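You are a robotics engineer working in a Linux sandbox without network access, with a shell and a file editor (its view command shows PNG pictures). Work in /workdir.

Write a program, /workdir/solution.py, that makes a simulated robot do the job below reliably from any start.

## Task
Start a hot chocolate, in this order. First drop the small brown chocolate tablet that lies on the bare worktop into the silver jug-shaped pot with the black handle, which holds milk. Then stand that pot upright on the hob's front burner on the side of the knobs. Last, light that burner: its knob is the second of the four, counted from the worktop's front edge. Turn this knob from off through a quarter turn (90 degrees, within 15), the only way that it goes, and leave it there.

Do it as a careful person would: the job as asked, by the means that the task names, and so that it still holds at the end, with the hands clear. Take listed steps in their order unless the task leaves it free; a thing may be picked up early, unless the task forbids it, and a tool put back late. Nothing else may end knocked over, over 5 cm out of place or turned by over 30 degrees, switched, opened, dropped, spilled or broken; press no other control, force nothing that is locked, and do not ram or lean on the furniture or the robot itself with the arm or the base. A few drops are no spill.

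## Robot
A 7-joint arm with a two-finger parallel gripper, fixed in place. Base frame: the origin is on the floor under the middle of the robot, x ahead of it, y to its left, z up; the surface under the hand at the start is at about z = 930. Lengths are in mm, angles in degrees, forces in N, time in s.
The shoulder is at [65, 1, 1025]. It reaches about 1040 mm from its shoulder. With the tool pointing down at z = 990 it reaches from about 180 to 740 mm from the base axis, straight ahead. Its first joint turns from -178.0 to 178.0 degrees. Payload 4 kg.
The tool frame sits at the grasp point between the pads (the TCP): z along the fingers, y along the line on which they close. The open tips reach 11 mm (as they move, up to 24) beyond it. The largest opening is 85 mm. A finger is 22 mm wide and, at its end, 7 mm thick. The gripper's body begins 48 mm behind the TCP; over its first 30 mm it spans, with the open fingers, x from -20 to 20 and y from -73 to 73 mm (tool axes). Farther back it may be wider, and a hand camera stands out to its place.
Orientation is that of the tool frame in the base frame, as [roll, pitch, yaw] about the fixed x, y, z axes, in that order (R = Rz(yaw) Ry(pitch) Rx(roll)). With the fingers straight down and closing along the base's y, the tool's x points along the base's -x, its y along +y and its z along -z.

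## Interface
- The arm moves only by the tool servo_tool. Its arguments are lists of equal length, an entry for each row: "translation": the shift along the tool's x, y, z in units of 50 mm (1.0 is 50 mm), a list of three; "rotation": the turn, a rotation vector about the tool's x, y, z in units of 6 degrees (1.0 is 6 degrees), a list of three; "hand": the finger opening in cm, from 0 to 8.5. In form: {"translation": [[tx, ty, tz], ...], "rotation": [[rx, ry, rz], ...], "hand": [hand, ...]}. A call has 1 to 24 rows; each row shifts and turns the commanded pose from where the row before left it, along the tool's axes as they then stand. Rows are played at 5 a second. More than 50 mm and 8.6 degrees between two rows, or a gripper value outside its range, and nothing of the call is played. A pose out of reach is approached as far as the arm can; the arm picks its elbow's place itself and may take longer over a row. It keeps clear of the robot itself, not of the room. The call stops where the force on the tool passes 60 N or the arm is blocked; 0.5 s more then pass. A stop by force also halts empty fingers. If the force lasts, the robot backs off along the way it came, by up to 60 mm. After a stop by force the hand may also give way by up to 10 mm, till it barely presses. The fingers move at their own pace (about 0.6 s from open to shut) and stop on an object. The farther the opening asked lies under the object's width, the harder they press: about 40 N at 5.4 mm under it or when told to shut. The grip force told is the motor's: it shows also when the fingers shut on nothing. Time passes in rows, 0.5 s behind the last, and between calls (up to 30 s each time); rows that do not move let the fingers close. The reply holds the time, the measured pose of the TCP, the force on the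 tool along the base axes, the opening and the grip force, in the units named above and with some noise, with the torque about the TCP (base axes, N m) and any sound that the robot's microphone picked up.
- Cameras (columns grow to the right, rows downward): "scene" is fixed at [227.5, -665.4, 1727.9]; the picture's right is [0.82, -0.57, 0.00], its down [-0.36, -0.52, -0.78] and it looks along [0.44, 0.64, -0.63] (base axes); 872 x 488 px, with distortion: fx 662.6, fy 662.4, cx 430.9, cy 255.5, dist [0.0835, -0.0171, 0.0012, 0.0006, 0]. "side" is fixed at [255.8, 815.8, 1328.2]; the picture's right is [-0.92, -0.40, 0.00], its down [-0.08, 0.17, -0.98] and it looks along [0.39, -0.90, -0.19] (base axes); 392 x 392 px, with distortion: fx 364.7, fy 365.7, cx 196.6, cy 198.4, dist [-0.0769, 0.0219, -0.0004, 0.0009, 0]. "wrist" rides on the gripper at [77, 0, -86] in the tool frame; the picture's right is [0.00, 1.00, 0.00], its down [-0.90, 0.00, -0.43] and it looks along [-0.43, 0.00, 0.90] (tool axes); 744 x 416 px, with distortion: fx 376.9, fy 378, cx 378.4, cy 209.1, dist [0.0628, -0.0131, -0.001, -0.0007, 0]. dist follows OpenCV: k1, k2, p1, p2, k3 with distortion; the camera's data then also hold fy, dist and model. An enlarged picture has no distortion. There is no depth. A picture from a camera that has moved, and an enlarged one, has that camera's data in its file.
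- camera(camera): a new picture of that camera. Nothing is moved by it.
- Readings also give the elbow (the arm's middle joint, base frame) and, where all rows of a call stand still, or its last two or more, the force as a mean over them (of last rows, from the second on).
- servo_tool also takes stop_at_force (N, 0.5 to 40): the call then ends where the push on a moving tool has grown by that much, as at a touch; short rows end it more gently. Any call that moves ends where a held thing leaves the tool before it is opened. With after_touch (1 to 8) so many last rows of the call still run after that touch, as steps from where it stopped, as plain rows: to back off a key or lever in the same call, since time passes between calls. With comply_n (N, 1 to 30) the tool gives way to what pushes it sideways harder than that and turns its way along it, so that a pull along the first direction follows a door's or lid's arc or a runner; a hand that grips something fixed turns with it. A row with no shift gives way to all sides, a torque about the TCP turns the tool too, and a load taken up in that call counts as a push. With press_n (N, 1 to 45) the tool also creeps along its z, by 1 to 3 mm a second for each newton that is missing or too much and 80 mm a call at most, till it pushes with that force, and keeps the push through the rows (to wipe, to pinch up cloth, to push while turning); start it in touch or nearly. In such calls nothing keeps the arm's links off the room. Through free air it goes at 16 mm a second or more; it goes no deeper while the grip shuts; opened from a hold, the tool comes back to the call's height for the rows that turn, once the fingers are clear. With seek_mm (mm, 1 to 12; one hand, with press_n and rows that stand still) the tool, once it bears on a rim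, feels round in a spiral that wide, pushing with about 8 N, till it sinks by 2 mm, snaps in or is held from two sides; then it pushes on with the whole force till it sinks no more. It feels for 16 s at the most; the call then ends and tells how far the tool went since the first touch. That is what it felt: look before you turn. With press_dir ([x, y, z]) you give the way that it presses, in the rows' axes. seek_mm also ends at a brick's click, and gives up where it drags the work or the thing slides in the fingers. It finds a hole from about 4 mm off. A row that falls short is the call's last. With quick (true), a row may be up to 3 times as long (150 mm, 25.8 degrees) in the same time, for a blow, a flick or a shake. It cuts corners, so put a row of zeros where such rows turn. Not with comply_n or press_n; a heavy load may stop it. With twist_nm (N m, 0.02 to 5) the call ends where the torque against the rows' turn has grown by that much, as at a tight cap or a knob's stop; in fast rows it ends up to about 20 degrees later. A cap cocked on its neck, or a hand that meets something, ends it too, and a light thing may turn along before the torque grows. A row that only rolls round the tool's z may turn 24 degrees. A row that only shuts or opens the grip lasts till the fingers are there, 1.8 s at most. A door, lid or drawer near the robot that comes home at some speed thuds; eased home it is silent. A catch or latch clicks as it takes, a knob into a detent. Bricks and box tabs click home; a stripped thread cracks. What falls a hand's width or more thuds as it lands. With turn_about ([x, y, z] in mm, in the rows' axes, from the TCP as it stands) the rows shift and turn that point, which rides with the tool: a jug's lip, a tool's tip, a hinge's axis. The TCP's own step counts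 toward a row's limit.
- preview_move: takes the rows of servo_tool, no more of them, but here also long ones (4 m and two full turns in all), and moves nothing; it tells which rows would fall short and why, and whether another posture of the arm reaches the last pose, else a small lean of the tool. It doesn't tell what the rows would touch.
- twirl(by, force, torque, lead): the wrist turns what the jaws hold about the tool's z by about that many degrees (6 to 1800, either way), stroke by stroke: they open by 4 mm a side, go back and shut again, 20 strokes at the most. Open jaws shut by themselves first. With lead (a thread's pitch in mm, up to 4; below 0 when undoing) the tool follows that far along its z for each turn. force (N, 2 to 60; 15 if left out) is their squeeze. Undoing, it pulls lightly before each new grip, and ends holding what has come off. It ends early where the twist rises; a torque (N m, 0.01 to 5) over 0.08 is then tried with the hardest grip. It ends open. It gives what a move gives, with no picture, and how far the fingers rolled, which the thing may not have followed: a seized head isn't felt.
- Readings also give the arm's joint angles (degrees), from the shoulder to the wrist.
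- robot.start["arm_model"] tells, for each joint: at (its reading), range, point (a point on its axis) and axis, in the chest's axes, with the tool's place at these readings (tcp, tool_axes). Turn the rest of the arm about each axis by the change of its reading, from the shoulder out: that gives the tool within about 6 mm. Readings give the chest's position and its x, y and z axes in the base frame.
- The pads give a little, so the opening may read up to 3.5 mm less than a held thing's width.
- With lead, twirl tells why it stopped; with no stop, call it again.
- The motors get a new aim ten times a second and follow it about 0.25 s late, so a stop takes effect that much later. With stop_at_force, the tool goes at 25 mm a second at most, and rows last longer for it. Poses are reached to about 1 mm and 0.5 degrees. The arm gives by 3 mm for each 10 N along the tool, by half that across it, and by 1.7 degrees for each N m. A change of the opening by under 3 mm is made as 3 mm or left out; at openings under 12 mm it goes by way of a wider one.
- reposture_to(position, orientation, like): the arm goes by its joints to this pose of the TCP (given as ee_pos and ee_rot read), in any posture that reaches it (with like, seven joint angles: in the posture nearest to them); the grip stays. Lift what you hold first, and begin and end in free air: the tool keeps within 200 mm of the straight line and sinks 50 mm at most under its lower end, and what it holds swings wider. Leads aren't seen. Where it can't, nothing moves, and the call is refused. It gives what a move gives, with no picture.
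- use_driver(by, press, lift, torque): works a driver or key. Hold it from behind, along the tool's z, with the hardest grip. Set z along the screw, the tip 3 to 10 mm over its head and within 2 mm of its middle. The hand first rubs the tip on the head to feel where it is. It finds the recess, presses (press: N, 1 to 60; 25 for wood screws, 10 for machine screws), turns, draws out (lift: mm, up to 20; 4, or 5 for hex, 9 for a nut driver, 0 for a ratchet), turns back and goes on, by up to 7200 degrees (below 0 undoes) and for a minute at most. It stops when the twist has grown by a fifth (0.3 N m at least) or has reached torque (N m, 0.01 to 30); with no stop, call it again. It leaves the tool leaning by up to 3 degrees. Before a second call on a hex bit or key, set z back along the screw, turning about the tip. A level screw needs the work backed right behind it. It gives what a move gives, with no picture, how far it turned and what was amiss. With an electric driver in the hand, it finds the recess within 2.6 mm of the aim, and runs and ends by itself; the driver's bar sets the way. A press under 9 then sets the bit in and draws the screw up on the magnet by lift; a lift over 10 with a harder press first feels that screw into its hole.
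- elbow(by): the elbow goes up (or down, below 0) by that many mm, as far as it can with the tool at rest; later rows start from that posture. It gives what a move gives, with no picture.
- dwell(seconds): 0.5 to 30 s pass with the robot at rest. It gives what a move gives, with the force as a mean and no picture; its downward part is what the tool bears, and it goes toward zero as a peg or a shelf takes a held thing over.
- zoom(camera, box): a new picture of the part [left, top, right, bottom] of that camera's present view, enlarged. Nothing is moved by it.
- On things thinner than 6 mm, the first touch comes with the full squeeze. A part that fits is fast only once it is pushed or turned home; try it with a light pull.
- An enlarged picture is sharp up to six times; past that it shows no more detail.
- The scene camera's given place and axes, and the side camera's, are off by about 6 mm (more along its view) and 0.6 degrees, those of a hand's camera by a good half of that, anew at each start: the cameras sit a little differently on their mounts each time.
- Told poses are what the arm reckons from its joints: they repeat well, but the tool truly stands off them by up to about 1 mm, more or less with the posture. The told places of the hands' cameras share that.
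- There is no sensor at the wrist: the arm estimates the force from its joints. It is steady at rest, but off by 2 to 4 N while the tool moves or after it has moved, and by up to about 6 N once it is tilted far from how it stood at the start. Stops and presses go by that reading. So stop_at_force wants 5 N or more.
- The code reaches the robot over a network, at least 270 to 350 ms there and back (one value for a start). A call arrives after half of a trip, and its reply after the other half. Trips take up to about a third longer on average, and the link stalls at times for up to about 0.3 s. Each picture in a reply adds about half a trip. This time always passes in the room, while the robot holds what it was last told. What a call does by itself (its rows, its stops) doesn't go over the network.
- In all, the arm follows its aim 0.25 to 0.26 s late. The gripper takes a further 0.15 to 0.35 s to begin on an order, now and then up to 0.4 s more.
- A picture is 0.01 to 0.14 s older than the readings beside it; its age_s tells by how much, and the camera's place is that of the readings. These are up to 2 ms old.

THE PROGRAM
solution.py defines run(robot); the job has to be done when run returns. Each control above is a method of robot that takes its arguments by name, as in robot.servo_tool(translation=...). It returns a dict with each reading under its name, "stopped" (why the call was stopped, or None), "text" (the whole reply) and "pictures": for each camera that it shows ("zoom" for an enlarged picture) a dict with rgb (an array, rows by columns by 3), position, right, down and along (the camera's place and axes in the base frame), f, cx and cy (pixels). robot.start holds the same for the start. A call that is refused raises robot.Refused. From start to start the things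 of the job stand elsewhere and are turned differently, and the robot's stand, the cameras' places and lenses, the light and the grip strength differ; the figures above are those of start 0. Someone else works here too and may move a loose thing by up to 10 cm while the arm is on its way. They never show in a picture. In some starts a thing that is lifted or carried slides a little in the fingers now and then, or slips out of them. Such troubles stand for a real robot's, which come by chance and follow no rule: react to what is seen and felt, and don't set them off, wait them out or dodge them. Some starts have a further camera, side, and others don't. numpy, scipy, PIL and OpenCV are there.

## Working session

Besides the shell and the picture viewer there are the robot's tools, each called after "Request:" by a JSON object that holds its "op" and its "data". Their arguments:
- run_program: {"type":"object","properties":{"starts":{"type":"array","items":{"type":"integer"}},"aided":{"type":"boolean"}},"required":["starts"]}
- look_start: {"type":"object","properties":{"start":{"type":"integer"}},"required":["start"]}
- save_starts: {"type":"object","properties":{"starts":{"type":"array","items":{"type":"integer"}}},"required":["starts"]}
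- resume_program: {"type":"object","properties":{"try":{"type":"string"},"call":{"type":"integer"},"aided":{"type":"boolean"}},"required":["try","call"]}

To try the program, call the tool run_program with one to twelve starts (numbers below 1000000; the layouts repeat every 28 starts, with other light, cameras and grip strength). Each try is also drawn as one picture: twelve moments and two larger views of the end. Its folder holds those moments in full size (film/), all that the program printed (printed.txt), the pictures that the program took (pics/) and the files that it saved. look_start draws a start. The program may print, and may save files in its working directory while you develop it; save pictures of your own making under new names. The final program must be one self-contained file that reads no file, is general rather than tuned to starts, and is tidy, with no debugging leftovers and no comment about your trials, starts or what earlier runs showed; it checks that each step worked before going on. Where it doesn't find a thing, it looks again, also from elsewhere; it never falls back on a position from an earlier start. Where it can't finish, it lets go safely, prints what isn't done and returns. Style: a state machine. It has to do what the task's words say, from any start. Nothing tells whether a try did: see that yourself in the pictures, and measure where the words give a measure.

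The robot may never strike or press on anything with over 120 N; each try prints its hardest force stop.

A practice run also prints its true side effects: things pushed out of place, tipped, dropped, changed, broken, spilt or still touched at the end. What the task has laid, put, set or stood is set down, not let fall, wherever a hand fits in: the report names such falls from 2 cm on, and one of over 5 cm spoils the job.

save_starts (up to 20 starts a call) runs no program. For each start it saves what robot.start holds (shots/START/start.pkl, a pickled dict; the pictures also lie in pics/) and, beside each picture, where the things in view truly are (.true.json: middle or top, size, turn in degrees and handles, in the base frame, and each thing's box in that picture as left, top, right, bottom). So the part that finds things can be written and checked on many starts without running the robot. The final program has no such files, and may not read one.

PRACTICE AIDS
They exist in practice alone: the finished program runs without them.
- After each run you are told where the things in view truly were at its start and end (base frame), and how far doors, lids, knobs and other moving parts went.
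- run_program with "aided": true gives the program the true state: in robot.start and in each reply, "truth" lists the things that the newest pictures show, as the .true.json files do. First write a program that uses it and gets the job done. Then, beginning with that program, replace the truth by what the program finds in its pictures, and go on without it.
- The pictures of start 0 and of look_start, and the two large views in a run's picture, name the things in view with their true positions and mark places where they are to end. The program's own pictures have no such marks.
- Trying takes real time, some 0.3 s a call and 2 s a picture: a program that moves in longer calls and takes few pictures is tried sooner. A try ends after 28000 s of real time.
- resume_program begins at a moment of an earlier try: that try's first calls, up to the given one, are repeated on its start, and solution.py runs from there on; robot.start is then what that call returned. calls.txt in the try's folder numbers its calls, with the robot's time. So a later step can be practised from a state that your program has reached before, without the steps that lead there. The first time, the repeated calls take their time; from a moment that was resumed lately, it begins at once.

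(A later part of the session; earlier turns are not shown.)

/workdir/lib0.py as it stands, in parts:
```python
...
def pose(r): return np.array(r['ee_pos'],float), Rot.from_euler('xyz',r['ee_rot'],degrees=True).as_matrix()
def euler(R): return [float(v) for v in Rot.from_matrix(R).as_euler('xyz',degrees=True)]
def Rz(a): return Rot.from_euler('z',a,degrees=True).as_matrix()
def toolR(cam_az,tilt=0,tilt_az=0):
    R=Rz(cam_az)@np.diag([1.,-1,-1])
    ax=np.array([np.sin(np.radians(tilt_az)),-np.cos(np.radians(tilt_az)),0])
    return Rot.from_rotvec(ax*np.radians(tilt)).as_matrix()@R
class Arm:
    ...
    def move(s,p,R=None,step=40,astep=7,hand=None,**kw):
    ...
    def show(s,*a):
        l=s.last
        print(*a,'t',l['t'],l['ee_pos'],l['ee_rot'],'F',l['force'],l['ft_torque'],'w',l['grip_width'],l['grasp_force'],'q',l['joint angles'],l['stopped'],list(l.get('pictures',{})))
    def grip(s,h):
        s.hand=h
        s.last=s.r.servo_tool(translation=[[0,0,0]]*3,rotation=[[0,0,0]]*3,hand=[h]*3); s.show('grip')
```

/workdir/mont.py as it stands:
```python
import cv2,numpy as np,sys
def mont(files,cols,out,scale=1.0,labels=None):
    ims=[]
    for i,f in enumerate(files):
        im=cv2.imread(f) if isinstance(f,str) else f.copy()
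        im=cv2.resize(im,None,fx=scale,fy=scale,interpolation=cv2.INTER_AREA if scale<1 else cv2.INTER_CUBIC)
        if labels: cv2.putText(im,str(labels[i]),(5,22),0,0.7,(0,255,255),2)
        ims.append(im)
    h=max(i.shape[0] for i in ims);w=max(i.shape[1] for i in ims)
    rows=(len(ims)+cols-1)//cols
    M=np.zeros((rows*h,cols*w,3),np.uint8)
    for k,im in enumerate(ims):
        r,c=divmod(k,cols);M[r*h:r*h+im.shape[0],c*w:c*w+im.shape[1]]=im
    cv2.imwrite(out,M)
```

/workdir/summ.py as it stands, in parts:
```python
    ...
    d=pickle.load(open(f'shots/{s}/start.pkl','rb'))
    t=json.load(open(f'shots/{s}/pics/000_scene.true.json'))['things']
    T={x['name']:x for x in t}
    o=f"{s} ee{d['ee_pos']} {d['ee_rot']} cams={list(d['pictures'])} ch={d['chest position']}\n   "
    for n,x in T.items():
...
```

View /workdir/v/a.png

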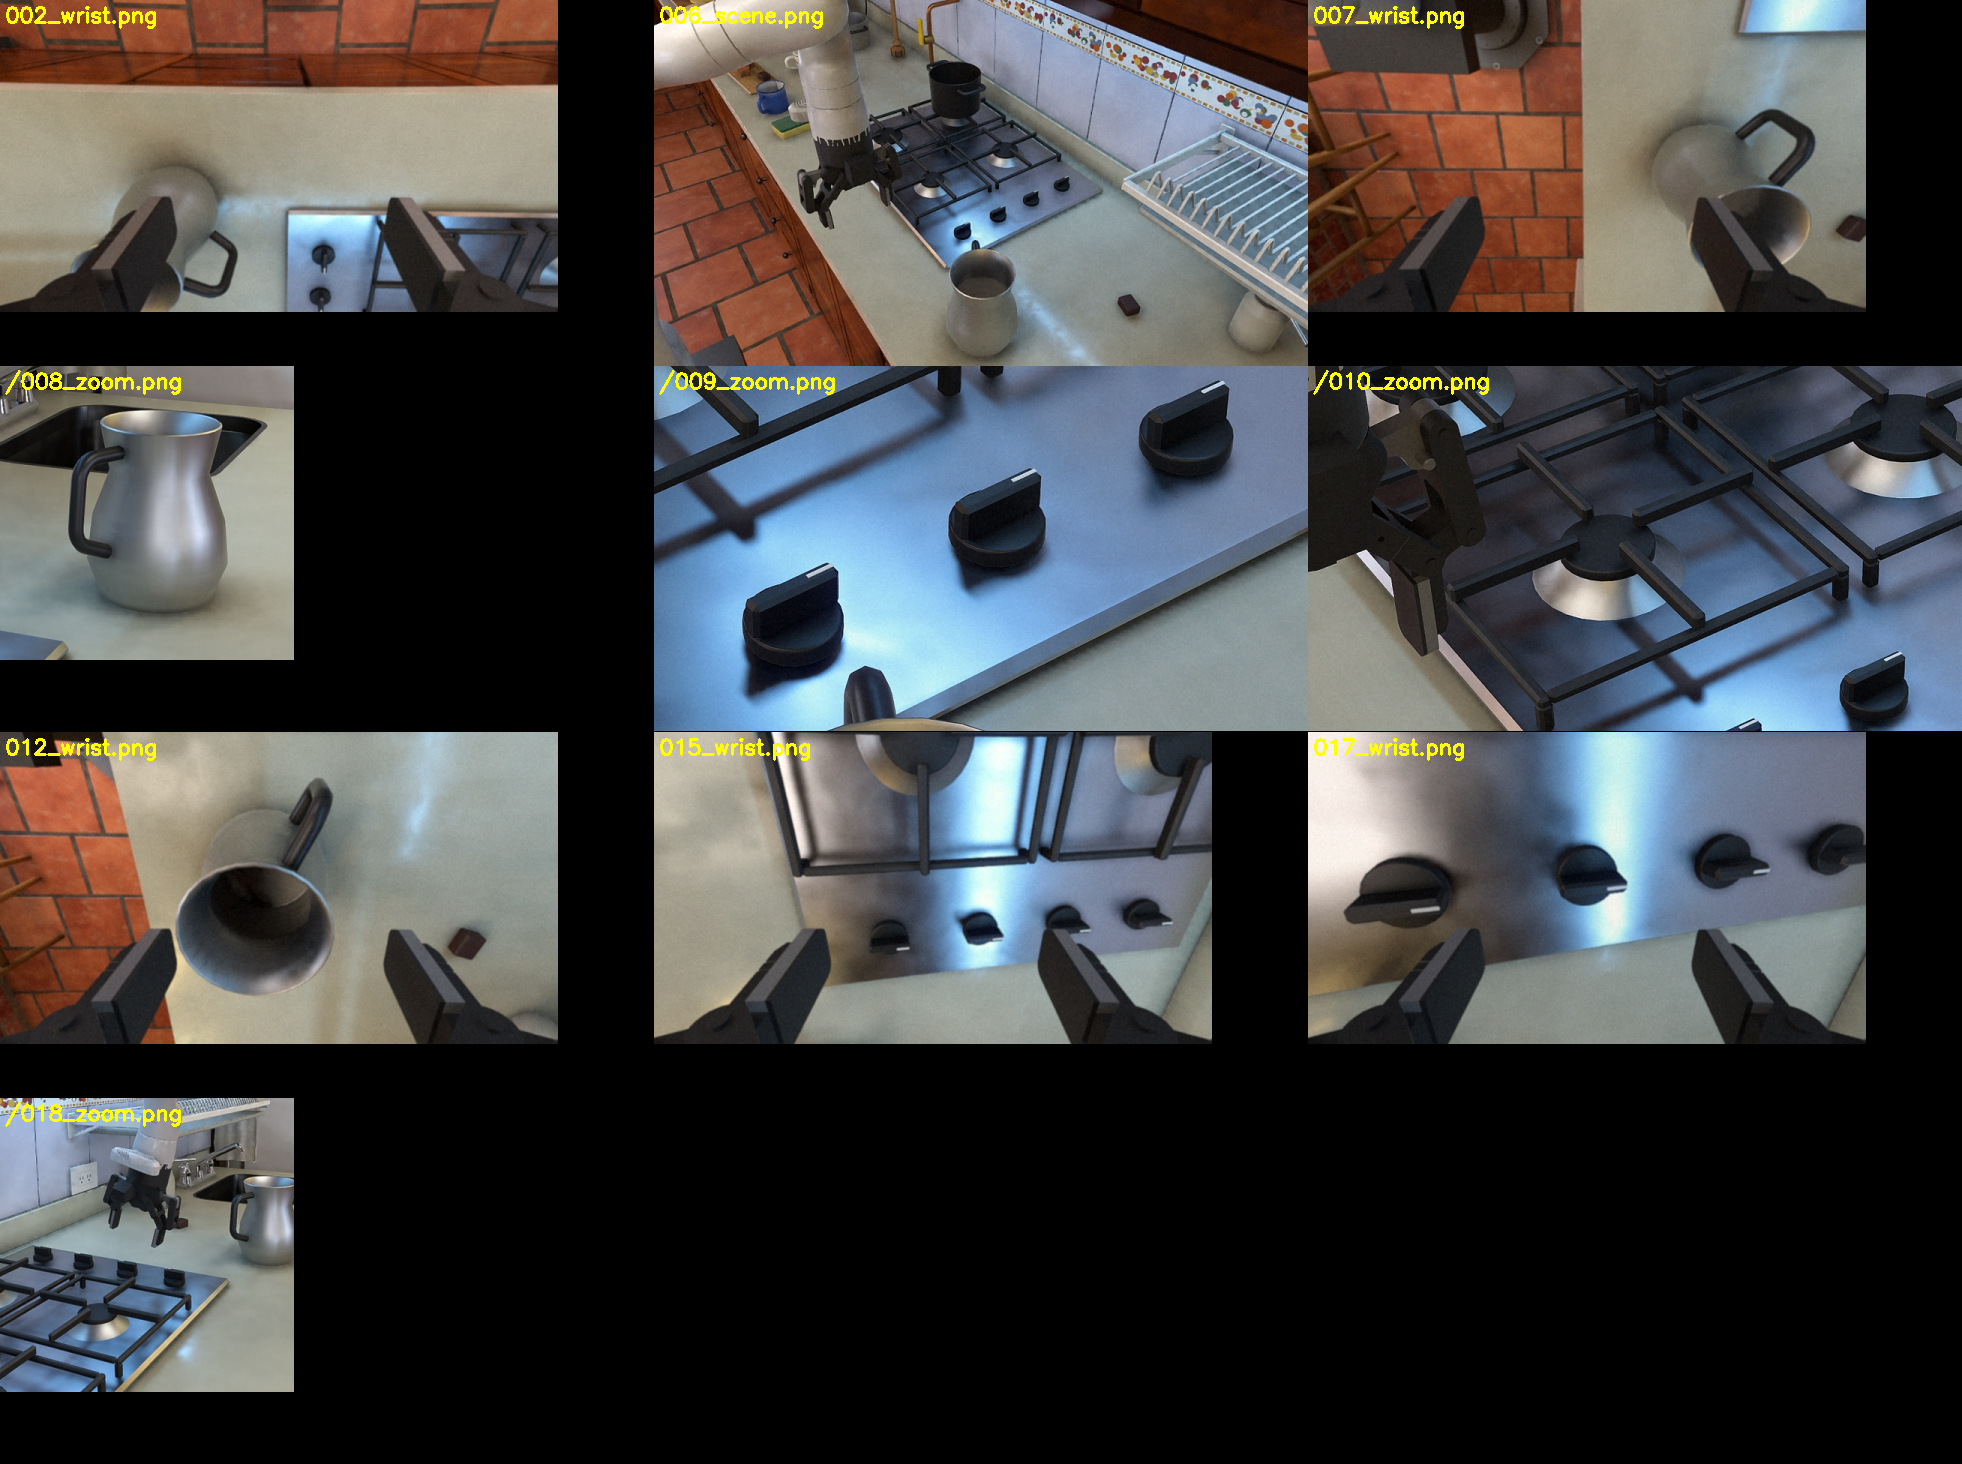

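```bash
cd /workdir; cat > camlib.py <<'E'
import numpy as np,cv2,json,pickle
def loadpic(base):
    base=base[:-4] if base.endswith('.png') else base
    d=json.load(open(base+'.json'));d['rgb']=cv2.imread(base+'.png')[:,:,::-1].copy();return d
class Cam:
    def __init__(s,d):
        s.rgb=d['rgb'];s.p=np.array(d['position'],float);s.R=np.array([d['right'],d['down'],d['along']],float)
        s.K=np.array([[d['f'],0,d['cx']],[0,d.get('fy',d['f']),d['cy']],[0,0,1]]);s.d=np.array(d.get('dist',[0]*5),float)
    def proj(s,P):
        P=np.asarray(P,float);c=(P-s.p)@s.R.T;x=c[...,0]/c[...,2];y=c[...,1]/c[...,2];r=x*x+y*y;k1,k2,p1,p2,k3=s.d
        g=1+r*(k1+r*k2);u=x*g+2*p1*x*y+p2*(r+2*x*x);v=y*g+p1*(r+2*y*y)+2*p2*x*y
        return np.stack([u*s.K[0,0]+s.K[0,2],v*s.K[1,1]+s.K[1,2]],-1)
    def ray(s,uv):
        n=cv2.undistortPoints(np.array(uv,float).reshape(-1,1,2),s.K,s.d).reshape(-1,2)
        r=np.c_[n,np.ones(len(n))]@s.R;return r/np.linalg.norm(r,axis=1)[:,None]
    def onz(s,uv,z):
        r=s.ray(uv);return s.p+r*((z-s.p[2])/r[:,2])[:,None]
    def plane(s,o,ex,ey,nx,ny):
        g=np.array(o,float)+np.arange(nx)[None,:,None]*np.array(ex,float)+np.arange(ny)[:,None,None]*np.array(ey,float)
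        uv=s.proj(g).astype(np.float32);return cv2.remap(s.rgb,uv[...,0],uv[...,1],cv2.INTER_CUBIC)
def truth(s):
    return {x['name']:x for x in json.load(open(f'shots/{s}/pics/000_scene.true.json'))['things']}
def hobframe(s):
    T=truth(s);b=np.array(T['front right burner']['top'][:2]+[0]);a=np.radians(T['front right burner']['yaw']+180)
    return b,np.array([[np.cos(a),-np.sin(a),0],[np.sin(a),np.cos(a),0],[0,0,1]])
def grid(im,x0,dx,y0,dy,step):
    im=np.ascontiguousarray(im[:,:,::-1]);h,w=im.shape[:2]
    for v in np.arange(-2000,3000,step):
        c=int(round((v-x0)/dx));r=int(round((v-y0)/dy))
        if 0<=c<w: im[::4,c]=(0,255,255);cv2.putText(im,str(v),(c+2,12),0,0.4,(0,255,255),1)
        if 0<=r<h: im[r,::4]=(0,255,255);cv2.putText(im,str(v),(2,r-2),0,0.4,(0,255,255),1)
    return im
E
python3 - <<'E'
from camlib import *
from mont import *
# pot side elevation in the plane through the axis facing the camera
c=Cam(loadpic('runs/003_start0/pics/008_zoom'))
ax=np.array([562-12.0,-195-23.6,0]);v=ax-c.p;v[2]=0;v/=np.linalg.norm(v);e=np.array([v[1],-v[0],0])
a=grid(c.plane(ax-e*110+[0,0,1130],e*.3,[0,0,-.3],700,750),-110,.3,1130,-.3,20)
# hob, mean over starts, at grate height and at plate height
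out=[a]
for z in (980,938):
    acc=[]
    for s in range(40):
        b,R=hobframe(s);c=Cam(loadpic(f'shots/{s}/pics/000_scene'))
        acc.append(c.plane(b+R@np.array([-200,450,z]),R[:,0],-R[:,1],680,750))
    acc=np.array(acc).astype(float);acc[acc.sum(-1)==0]=np.nan
    out.append(grid(np.nan_to_num(np.nanmedian(acc,0)).astype(np.uint8),-200,1,450,-1,100))
mont(out,3,'v/a.png',0.95)
E
```

```text
(no output)
```

View /workdir/v/a.png

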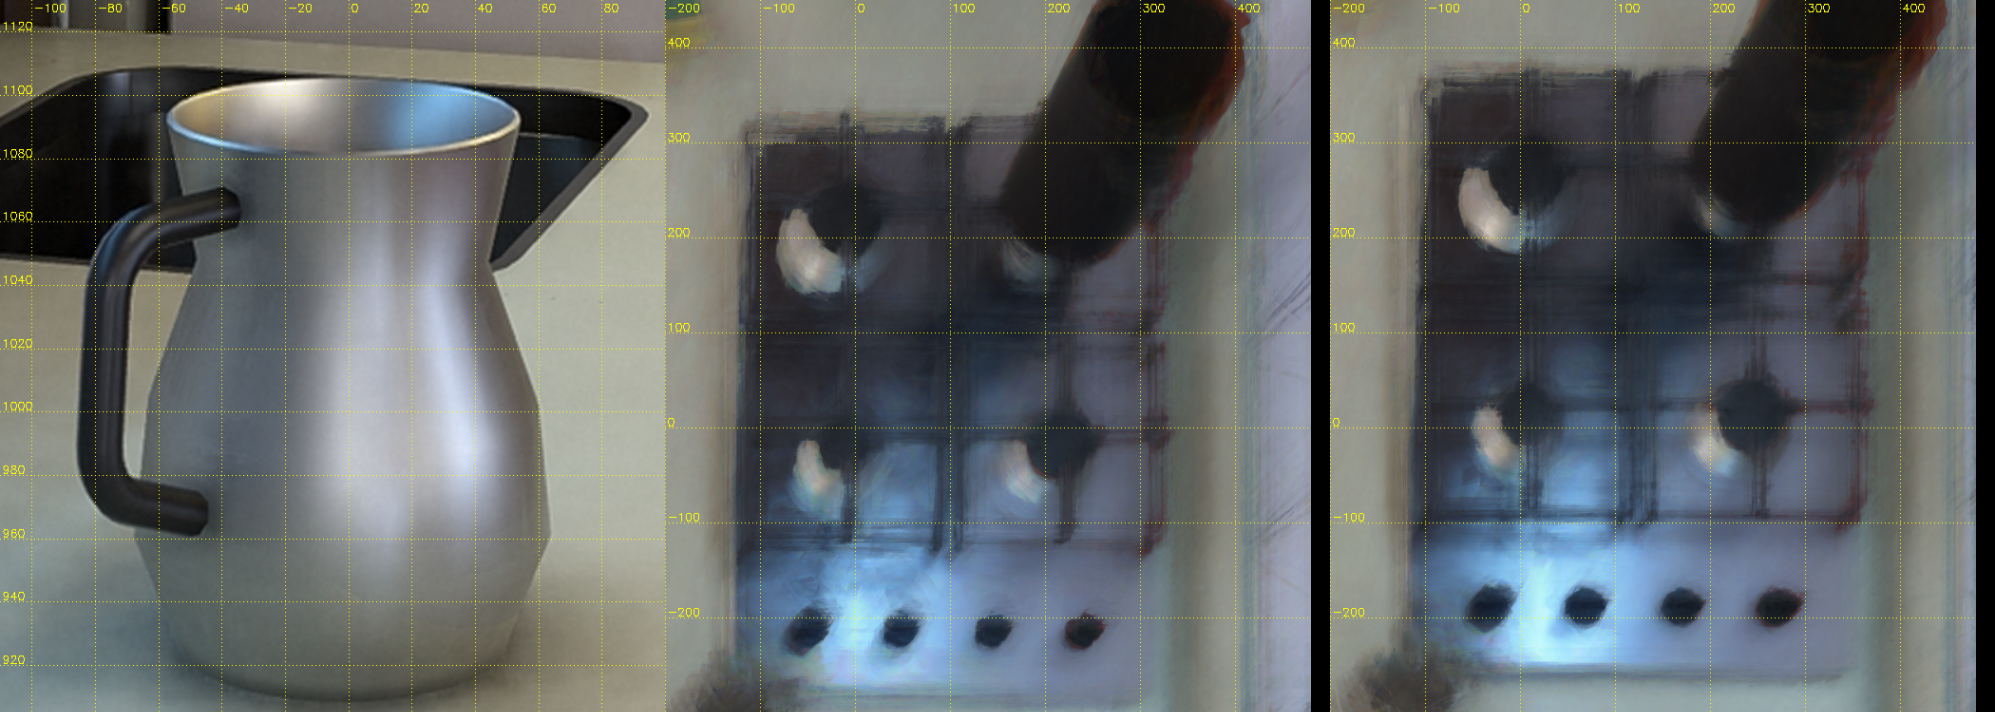

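```bash
cd /workdir; python3 - <<'E'
from camlib import *
def tri(obs):
    A=np.zeros((3,3));B=np.zeros(3);L=[]
    for s,cam,uv in obs:
        b,R=hobframe(s);c=Cam(loadpic(f'shots/{s}/pics/000_{cam}'))
        o=R.T@(c.p-b);d=R.T@c.ray([uv])[0];M=np.eye(3)-np.outer(d,d);A+=M;B+=M@o;L.append((M,o))
    X=np.linalg.solve(A,B);return X.round(),[round(np.linalg.norm(M@(X-o))) for M,o in L]
def m(s,x,y):
    k=s%12;return (s,'scene',((x-654*(k%3))/.75,(y-366*(k//3))/.75))
print('rack corner',tri([(0,'scene',(627,240)),m(8,1862,958),m(12,520,178),m(13,928,100),m(19,1057,876),m(17,1760,533),m(20,1732,800),m(15,268,443)]))
print('rack back corner',tri([(0,'scene',(762,170)),m(12,590,106),m(13,835,76),m(17,1836,470)]))
print('cab knob',tri([m(3,487,640),m(21,450,1384),m(23,1843,1432)]),tri([m(15,176,440),m(2,1522,90),m(16,1192,561),m(1,1143,192)]))
# cabinet lower front edge: rays in the x-z plane of the hob frame
L=[]
for s,x,y in [(3,445,540),(4,1103,600),(21,432,1250),(23,1748,1260),(7,1175,900),(2,1440,170),(15,100,510),(20,1600,782),(1,1030,120),(16,1130,470),(14,1830,130)]:
    _,_,uv=m(s,x,y);b,R=hobframe(s);c=Cam(loadpic(f'shots/{s}/pics/000_scene'))
    o=(R.T@(c.p-b))[[0,2]];d=(R.T@c.ray([uv])[0])[[0,2]];d/=np.linalg.norm(d);L.append((np.array([d[1],-d[0]]),o))
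A=np.array([n for n,o in L]);B=np.array([n@o for n,o in L]);X=np.linalg.lstsq(A,B,rcond=None)[0];print(X,(A@X-B).round())
E
python3 -c "
from mont import *
S=[2,5,6,11,1,16,24,38]
mont([f'shots/{s}/pics/000_side.png' for s in S],4,f'v/a.png',1.25,S)"
```

```text
rack corner (array([ 120., -469., 1199.]), [12, 1, 12, 6, 16, 8, 12, 7])
rack back corner (array([ 395., -473., 1204.]), [15, 9, 3, 9])
cab knob (array([ -64., -831., 1603.]), [9, 9, 6]) (array([ 340., -468., 1121.]), [48, 46, 41, 48])
[ -22.60997151 1506.19733998] [  9.   1.  -8. -29.   6.  24.  24.  -4.  -1.  23. -48.]
```

View /workdir/v/a.png

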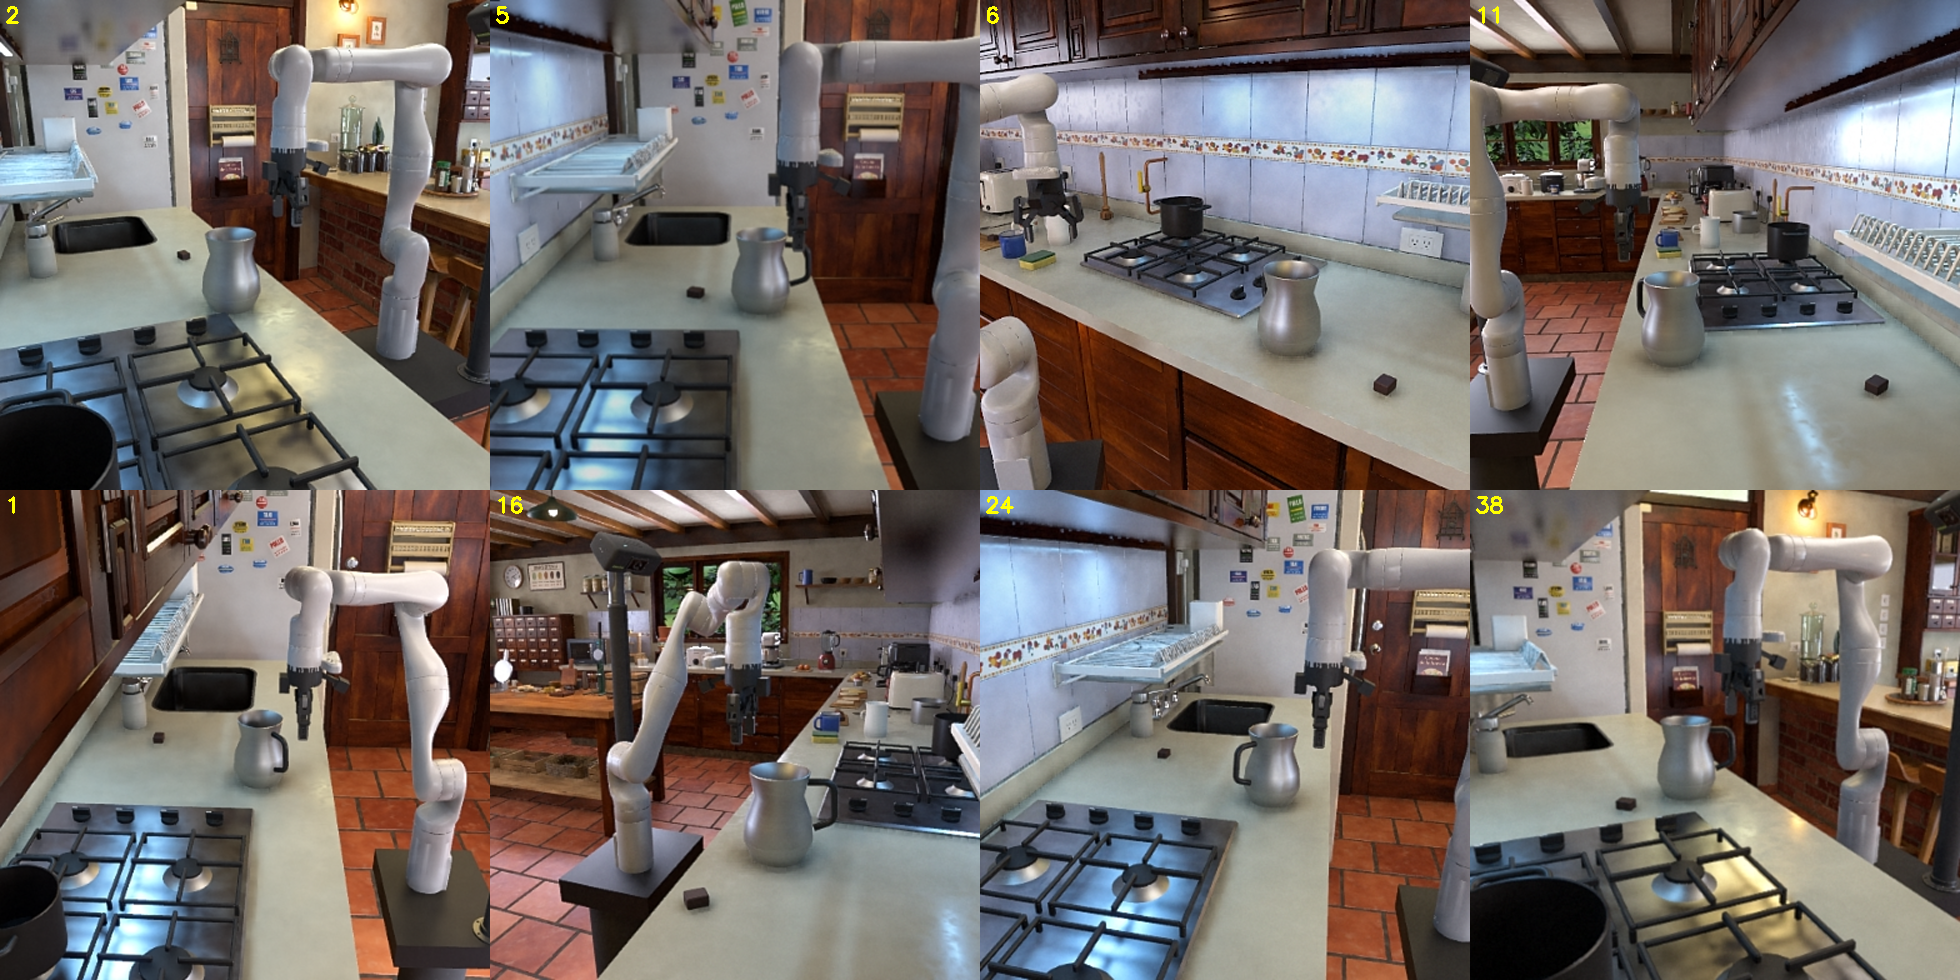

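```bash
cd /workdir; python3 - <<'E'
from camlib import *
from mont import *
L=[]
for s,x,y in [(5,180,42),(24,228,45),(11,183,100),(1,104,128),(2,92,50),(38,80,58),(16,303,88)]:
    b,R=hobframe(s);c=Cam(loadpic(f'shots/{s}/pics/000_side'))
    o=(R.T@(c.p-b))[[0,2]];d=(R.T@c.ray([(x,y)])[0])[[0,2]];d/=np.linalg.norm(d);L.append((np.array([d[1],-d[0]]),o))
A=np.array([n for n,o in L]);B=np.array([n@o for n,o in L]);X=np.linalg.lstsq(A,B,rcond=None)[0];print(X,(A@X-B).round())
out=[]
S=[2,5,6,11,1,19,24,0]
for s in S:
    b,R=hobframe(s);c=Cam(loadpic(f'shots/{s}/pics/000_side'));im=cv2.resize(c.rgb[:,:,::-1],None,fx=1.25,fy=1.25)
    def line(a,e,col):
        P=np.linspace(a,e,60)@R.T+b;ok=((P-c.p)@c.R[2]>250)&(((P-c.p)@c.R[2])/np.linalg.norm(P-c.p,axis=1)>.75)
        for u in c.proj(P[ok]): cv2.circle(im,tuple((u*1.25).astype(int).tolist()),1,col,-1)
    line([-25,-1500,1540],[-25,800,1540],(0,255,0))
    line([120,-470,1199],[120,-1300,1199],(0,0,255));line([120,-470,1199],[400,-470,1199],(0,0,255));line([150,-470,1160],[400,-470,1160],(255,0,255))
    line([-285,-1500,930],[-285,800,930],(0,255,255))
    out.append(im)
mont(out,4,'v/a.png',1,S)
E
```

```text
[ -48.03835655 1496.31624812] [ -8.  19. -14.  29. -11.   5.  46.]
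```

View /workdir/v/a.png

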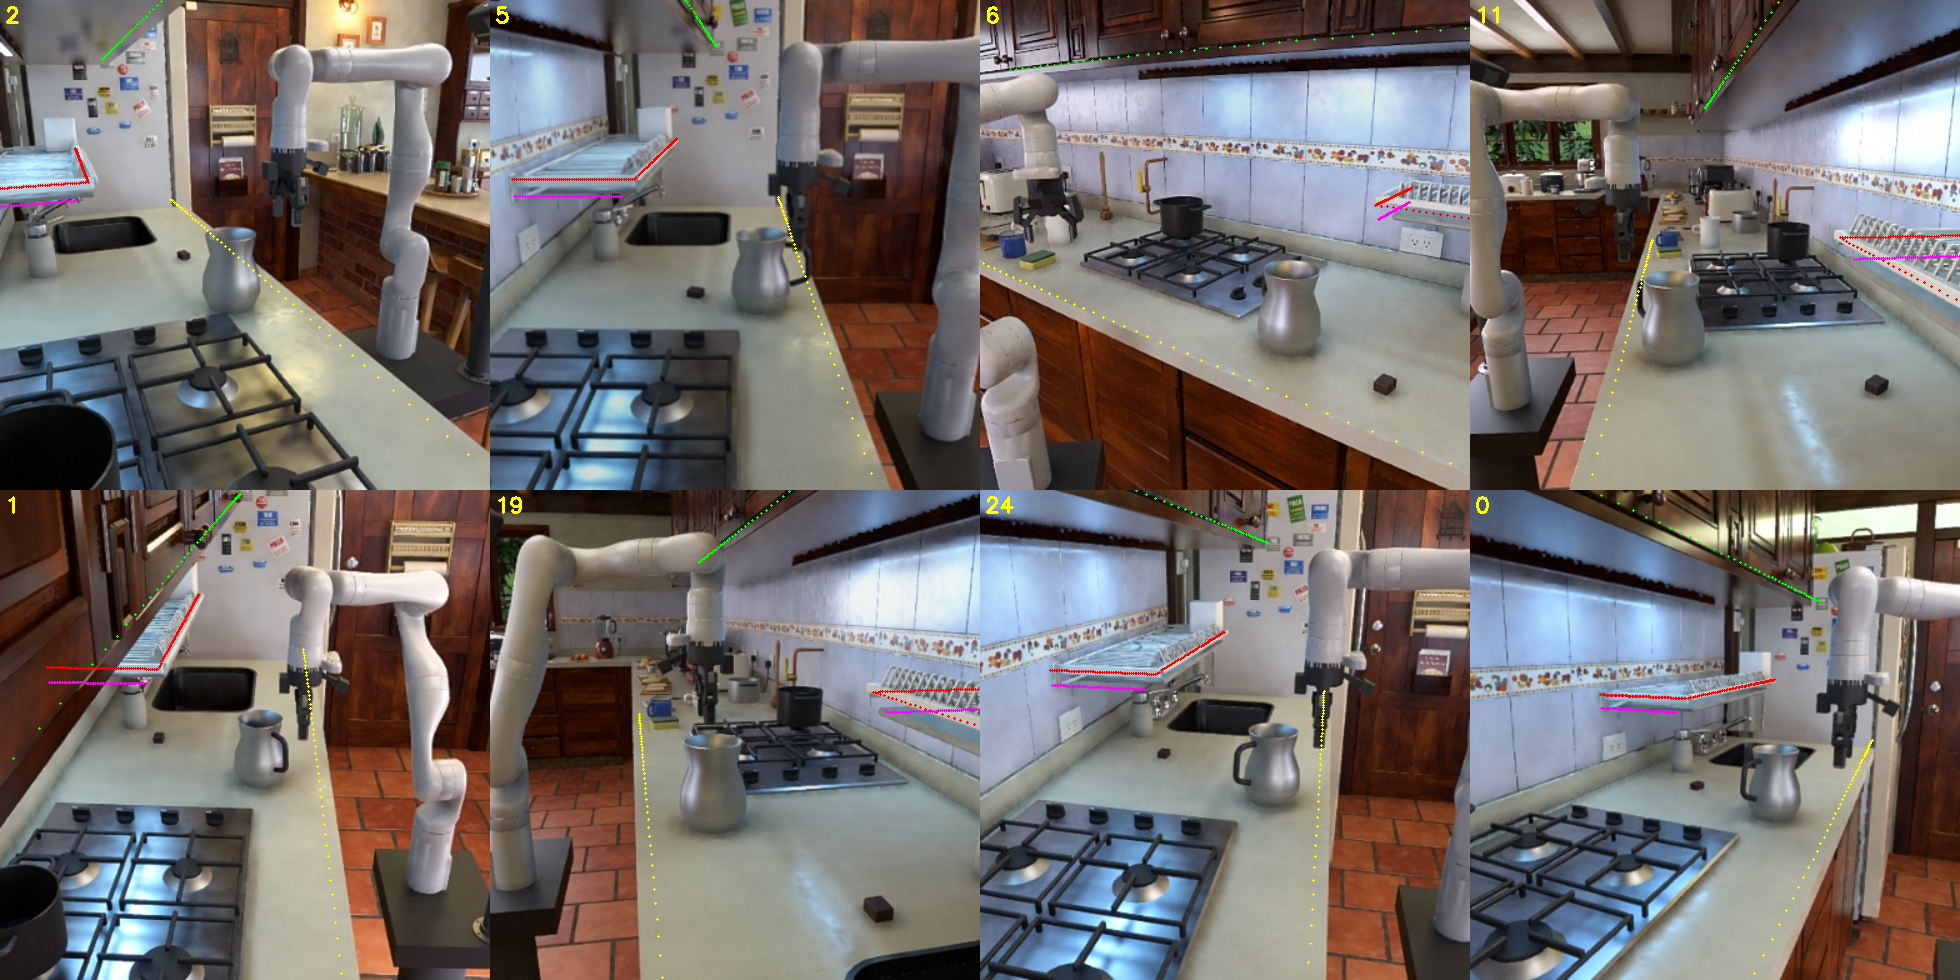

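```bash
cd /workdir; cat lib0.py > solution.py; cat >> solution.py <<'E'
def thing(r,n): return [x for x in r['truth'] if x['name']==n][0]
def run(robot):
    A=Arm(robot)
    A.move([370,-54,1200])
    A.last=robot.reposture_to(position=[400,100,1200],orientation=euler(toolR(0)),like=[16,10,0,70,0,95,0]); A.show('rep')
    A.move([400,200,1200],toolR(-13))
    robot.zoom(camera='side',box=[110,100,330,320])
    A.move([400,200,1200],toolR(77),hand=3.5)
    robot.zoom(camera='side',box=[110,100,330,320])
    A.grip(0)
    robot.zoom(camera='side',box=[110,100,330,320]); robot.camera(camera='wrist')
    P=thing(robot.start,'chocolate pot');y=np.radians(P['yaw']);ax=np.array(P['centre'])+26.5*np.array([np.cos(y),np.sin(y),0])
    def rim(ax,phi,z):
        u=np.array([np.cos(np.radians(phi)),np.sin(np.radians(phi)),0]);p=ax+51.5*u;p[2]=z
        return p,toolR(phi-90,11,phi+180)
    p,R=rim(ax,156,1081)
    A.move(p-R[:,2]*70,R,hand=4.0);robot.camera(camera='wrist')
    A.move(p,R,step=15,stop_at_force=15)
    A.last=robot.dwell(seconds=1);A.show('dw')
    A.grip(0);r=robot.camera(camera='wrist');print(thing(r,'chocolate pot'))
    A.last=robot.dwell(seconds=1);A.show('dw')
    A.move(p+[0,0,30],R,step=8)
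    A.last=robot.dwell(seconds=1);A.show('dw');r=robot.zoom(camera='side',box=[160,150,300,290]);print(thing(r,'chocolate pot'))
    A.move(p+[0,0,75],R,step=15)
    A.last=robot.dwell(seconds=5);A.show('dw');r=robot.camera(camera='wrist');print(thing(r,'chocolate pot'))
    p,R=rim(np.array([695.,205,0]),198,1131)
    A.move(p+[0,0,25],R,step=20,astep=3)
    A.last=robot.dwell(seconds=1);A.show('dw');r=robot.camera(camera='wrist');print(thing(r,'chocolate pot'))
    for k in range(9):
        A.move(p+[0,0,16-4*k],R,step=4)
        if A.last['force'][2]>6: break
    r=robot.zoom(camera='side',box=[20,130,220,330]);print(thing(r,'chocolate pot'))
    A.grip(4.0)
    A.move(p-R[:,2]*60,R,step=15);r=robot.camera(camera='wrist');print(thing(r,'chocolate pot'))
    A.move([620,15,1150],toolR(-90,15,0))
    K=np.array([760.,15,967]);R=toolR(0,15,-45)
    A.move(K-R[:,2]*80,R);robot.camera(camera='wrist')
    A.move(K,R,step=15,stop_at_force=12);A.grip(0);r=robot.camera(camera='wrist');print(thing(r,'front right burner knob'))
    p,R0=pose(A.last)
    for k in range(1,7):
        A.move(K,Rz(15*k)@R0,astep=4);print(A.last['text'].split('\n')[-3:])
    r=robot.camera(camera='wrist');print(thing(r,'front right burner knob'))
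    A.grip(4.0);p,R=pose(A.last);A.move(p-R[:,2]*80);r=robot.camera(camera='wrist');print(thing(r,'front right burner knob'))
    robot.camera(camera='scene')
E
```

```text
(no output)
```

Request:
{"op": "run_program", "data": {"starts": [0], "aided": true}}

```text
start 0: the program ran to its end; ended at 87 s after 52 calls; force stops 0; side effects: none; picture: runs/004_start0/film.png
truly, at the start (base frame, mm): chocolate tablet middle [818.0, -332.0, 940.0], turned 74.0 degrees; chocolate pot middle [562.0, -195.0, 1013.0], turned -117.0 degrees; front right burner top [695.0, 205.0, 980.0], turned -180.0 degrees; front right burner knob middle [760.0, 15.0, 951.0], turned to 0.0 degrees (shut 0.0, open 160.0); front left burner knob middle [660.0, 15.0, 951.0], turned to 0.0 degrees (shut 0.0, open 160.0)
truly, at the end (base frame, mm): chocolate tablet middle [818.0, -332.0, 940.0], turned 74.0 degrees; chocolate pot middle [685.0, 229.0, 1063.0], turned -74.0 degrees; front right burner top [695.0, 205.0, 980.0], turned -180.0 degrees; front right burner knob middle [760.0, 15.0, 951.0], turned to 0.0 degrees (shut 0.0, open 160.0); front left burner knob middle [660.0, 15.0, 951.0], turned to 0.0 degrees (shut 0.0, open 160.0); back right burner knob middle [860.0, 15.0, 951.0], turned to 0.0 degrees (shut 0.0, open 160.0); back left burner knob middle [960.0, 15.0, 951.0], turned to 0.0 degrees (shut 0.0, open 160.0)
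truly, parts that move: front right burner knob turns from 0 (shut) to 160 (open) degrees: 0 at the start, 0 to 0 on the way, 0 at the end; front left burner knob turns from 0 (shut) to 160 (open) degrees: 0 at the start, 0 to 0 on the way, 0 at the end; cutlery top drawer slides from 0 (shut) to 340 (open) mm: 0 at the start, 0 to 0 on the way, 0 at the end; back right burner knob turns from 0 (shut) to 160 (open) degrees: 0 at the start, 0 to 0 on the way, 0 at the end; back left burner knob turns from 0 (shut) to 160 (open) degrees: 0 at the start, 0 to 0 on the way, 0 at the end
.4] [-170.6, 10.2, -141.5] F [0.2, -1.7, -0.2] [0.2, -0.22, 0.06] w 0.0 32.4 q [-16.6, 58.5, -114.3, 53.7, 87.2, 117.4, 175.2] None []
["joints allow a turn about the tool's z of: [360.0, 0.0]", 'chest position: [0.1, -0.2, 1024.7]', 'chest axes: [[1.0, 0.0, 0.0], [0.0, 1.0, 0.0], [0.0, 0.0, 1.0]]']
move [760.  15. 967.] t 79.9 [633.6, 68.4, 1136.6] [-170.6, 10.2, -141.5] F [-0.9, -2.4, 1.5] [0.29, -0.34, 0.12] w 0.0 31.6 q [-16.8, 58.8, -114.2, 54.2, 87.1, 117.1, 175.0] None []
["joints allow a turn about the tool's z of: [360.0, 0.0]", 'chest position: [0.1, -0.2, 1024.7]', 'chest axes: [[1.0, 0.0, 0.0], [0.0, 1.0, 0.0], [0.0, 0.0, 1.0]]']
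move [760.  15. 967.] t 80.9 [633.7, 67.3, 1134.6] [-170.6, 10.2, -141.0] F [0.2, -1.4, -0.5] [0.13, -0.25, 0.07] w 0.0 32.3 q [-17.2, 59.0, -114.2, 54.6, 86.9, 116.9, 175.4] None []
["joints allow a turn about the tool's z of: [350.0, 0.0]", 'chest position: [0.1, -0.2, 1024.7]', 'chest axes: [[1.0, 0.0, 0.0], [0.0, 1.0, 0.0], [0.0, 0.0, 1.0]]']
move [760.  15. 967.] t 82.0 [633.4, 66.3, 1133.9] [-171.1, 10.1, -141.1] F [0.7, -1.0, 0.8] [0.07, -0.08, 0.06] w 0.0 32.0 q [-17.3, 59.1, -114.3, 54.4, 86.7, 117.0, 175.5] None []
["joints allow a turn about the tool's z of: [350.0, 0.0]", 'chest position: [0.1, -0.2, 1024.7]', 'chest axes: [[1.0, 0.0, 0.0], [0.0, 1.0, 0.0], [0.0, 0.0, 1.0]]']
move [760.  15. 967.] t 83.0 [634.0, 65.8, 1132.7] [-171.1, 10.1, -141.1] F [0.8, -0.5, 1.1] [0.0, -0.03, 0.08] w 0.0 32.1 q [-17.3, 59.5, -115.0, 54.5, 87.4, 117.3, 175.5] None []
["joints allow a turn about the tool's z of: [350.0, 0.0]", 'chest position: [0.1, -0.2, 1024.7]', 'chest axes: [[1.0, 0.0, 0.0], [0.0, 1.0, 0.0], [0.0, 0.0, 1.0]]']
{'name': 'front right burner knob', 'centre': [760.0, 15.0, 951.0], 'handles': [[760.0, 15.0, 959.0]], 'moves': 'turns', 'axis': [0.0, 0.0, 1.0], 'pivot': [760.0, 15.0, 942.0], 'now': 0.0, 'shut_open': [0.0, 160.0]}
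grip t 85.2 [633.8, 65.6, 1132.4] [-171.1, 10.4, -141.0] F [1.0, -0.2, 1.5] [-0.03, 0.02, -0.09] w 40.0 0.1 q [-17.6, 59.6, -115.1, 55.0, 87.2, 117.0, 175.3] None []
move [ 614.92295853   66.23967878 1210.13833106] t 86.3 [630.3, 65.5, 1140.1] [-171.2, 10.4, -141.1] F [1.0, -0.4, -0.5] [0.0, 0.01, -0.1] w 40.0 0.0 q [-17.4, 58.7, -115.1, 54.1, 86.7, 117.5, 175.6] None []
{'name': 'front right burner knob', 'centre': [760.0, 15.0, 951.0], 'handles': [[760.0, 15.0, 959.0]], 'moves': 'turns', 'axis': [0.0, 0.0, 1.0], 'pivot': [760.0, 15.0, 942.0], 'now': 0.0, 'shut_open': [0.0, 160.0]}
```

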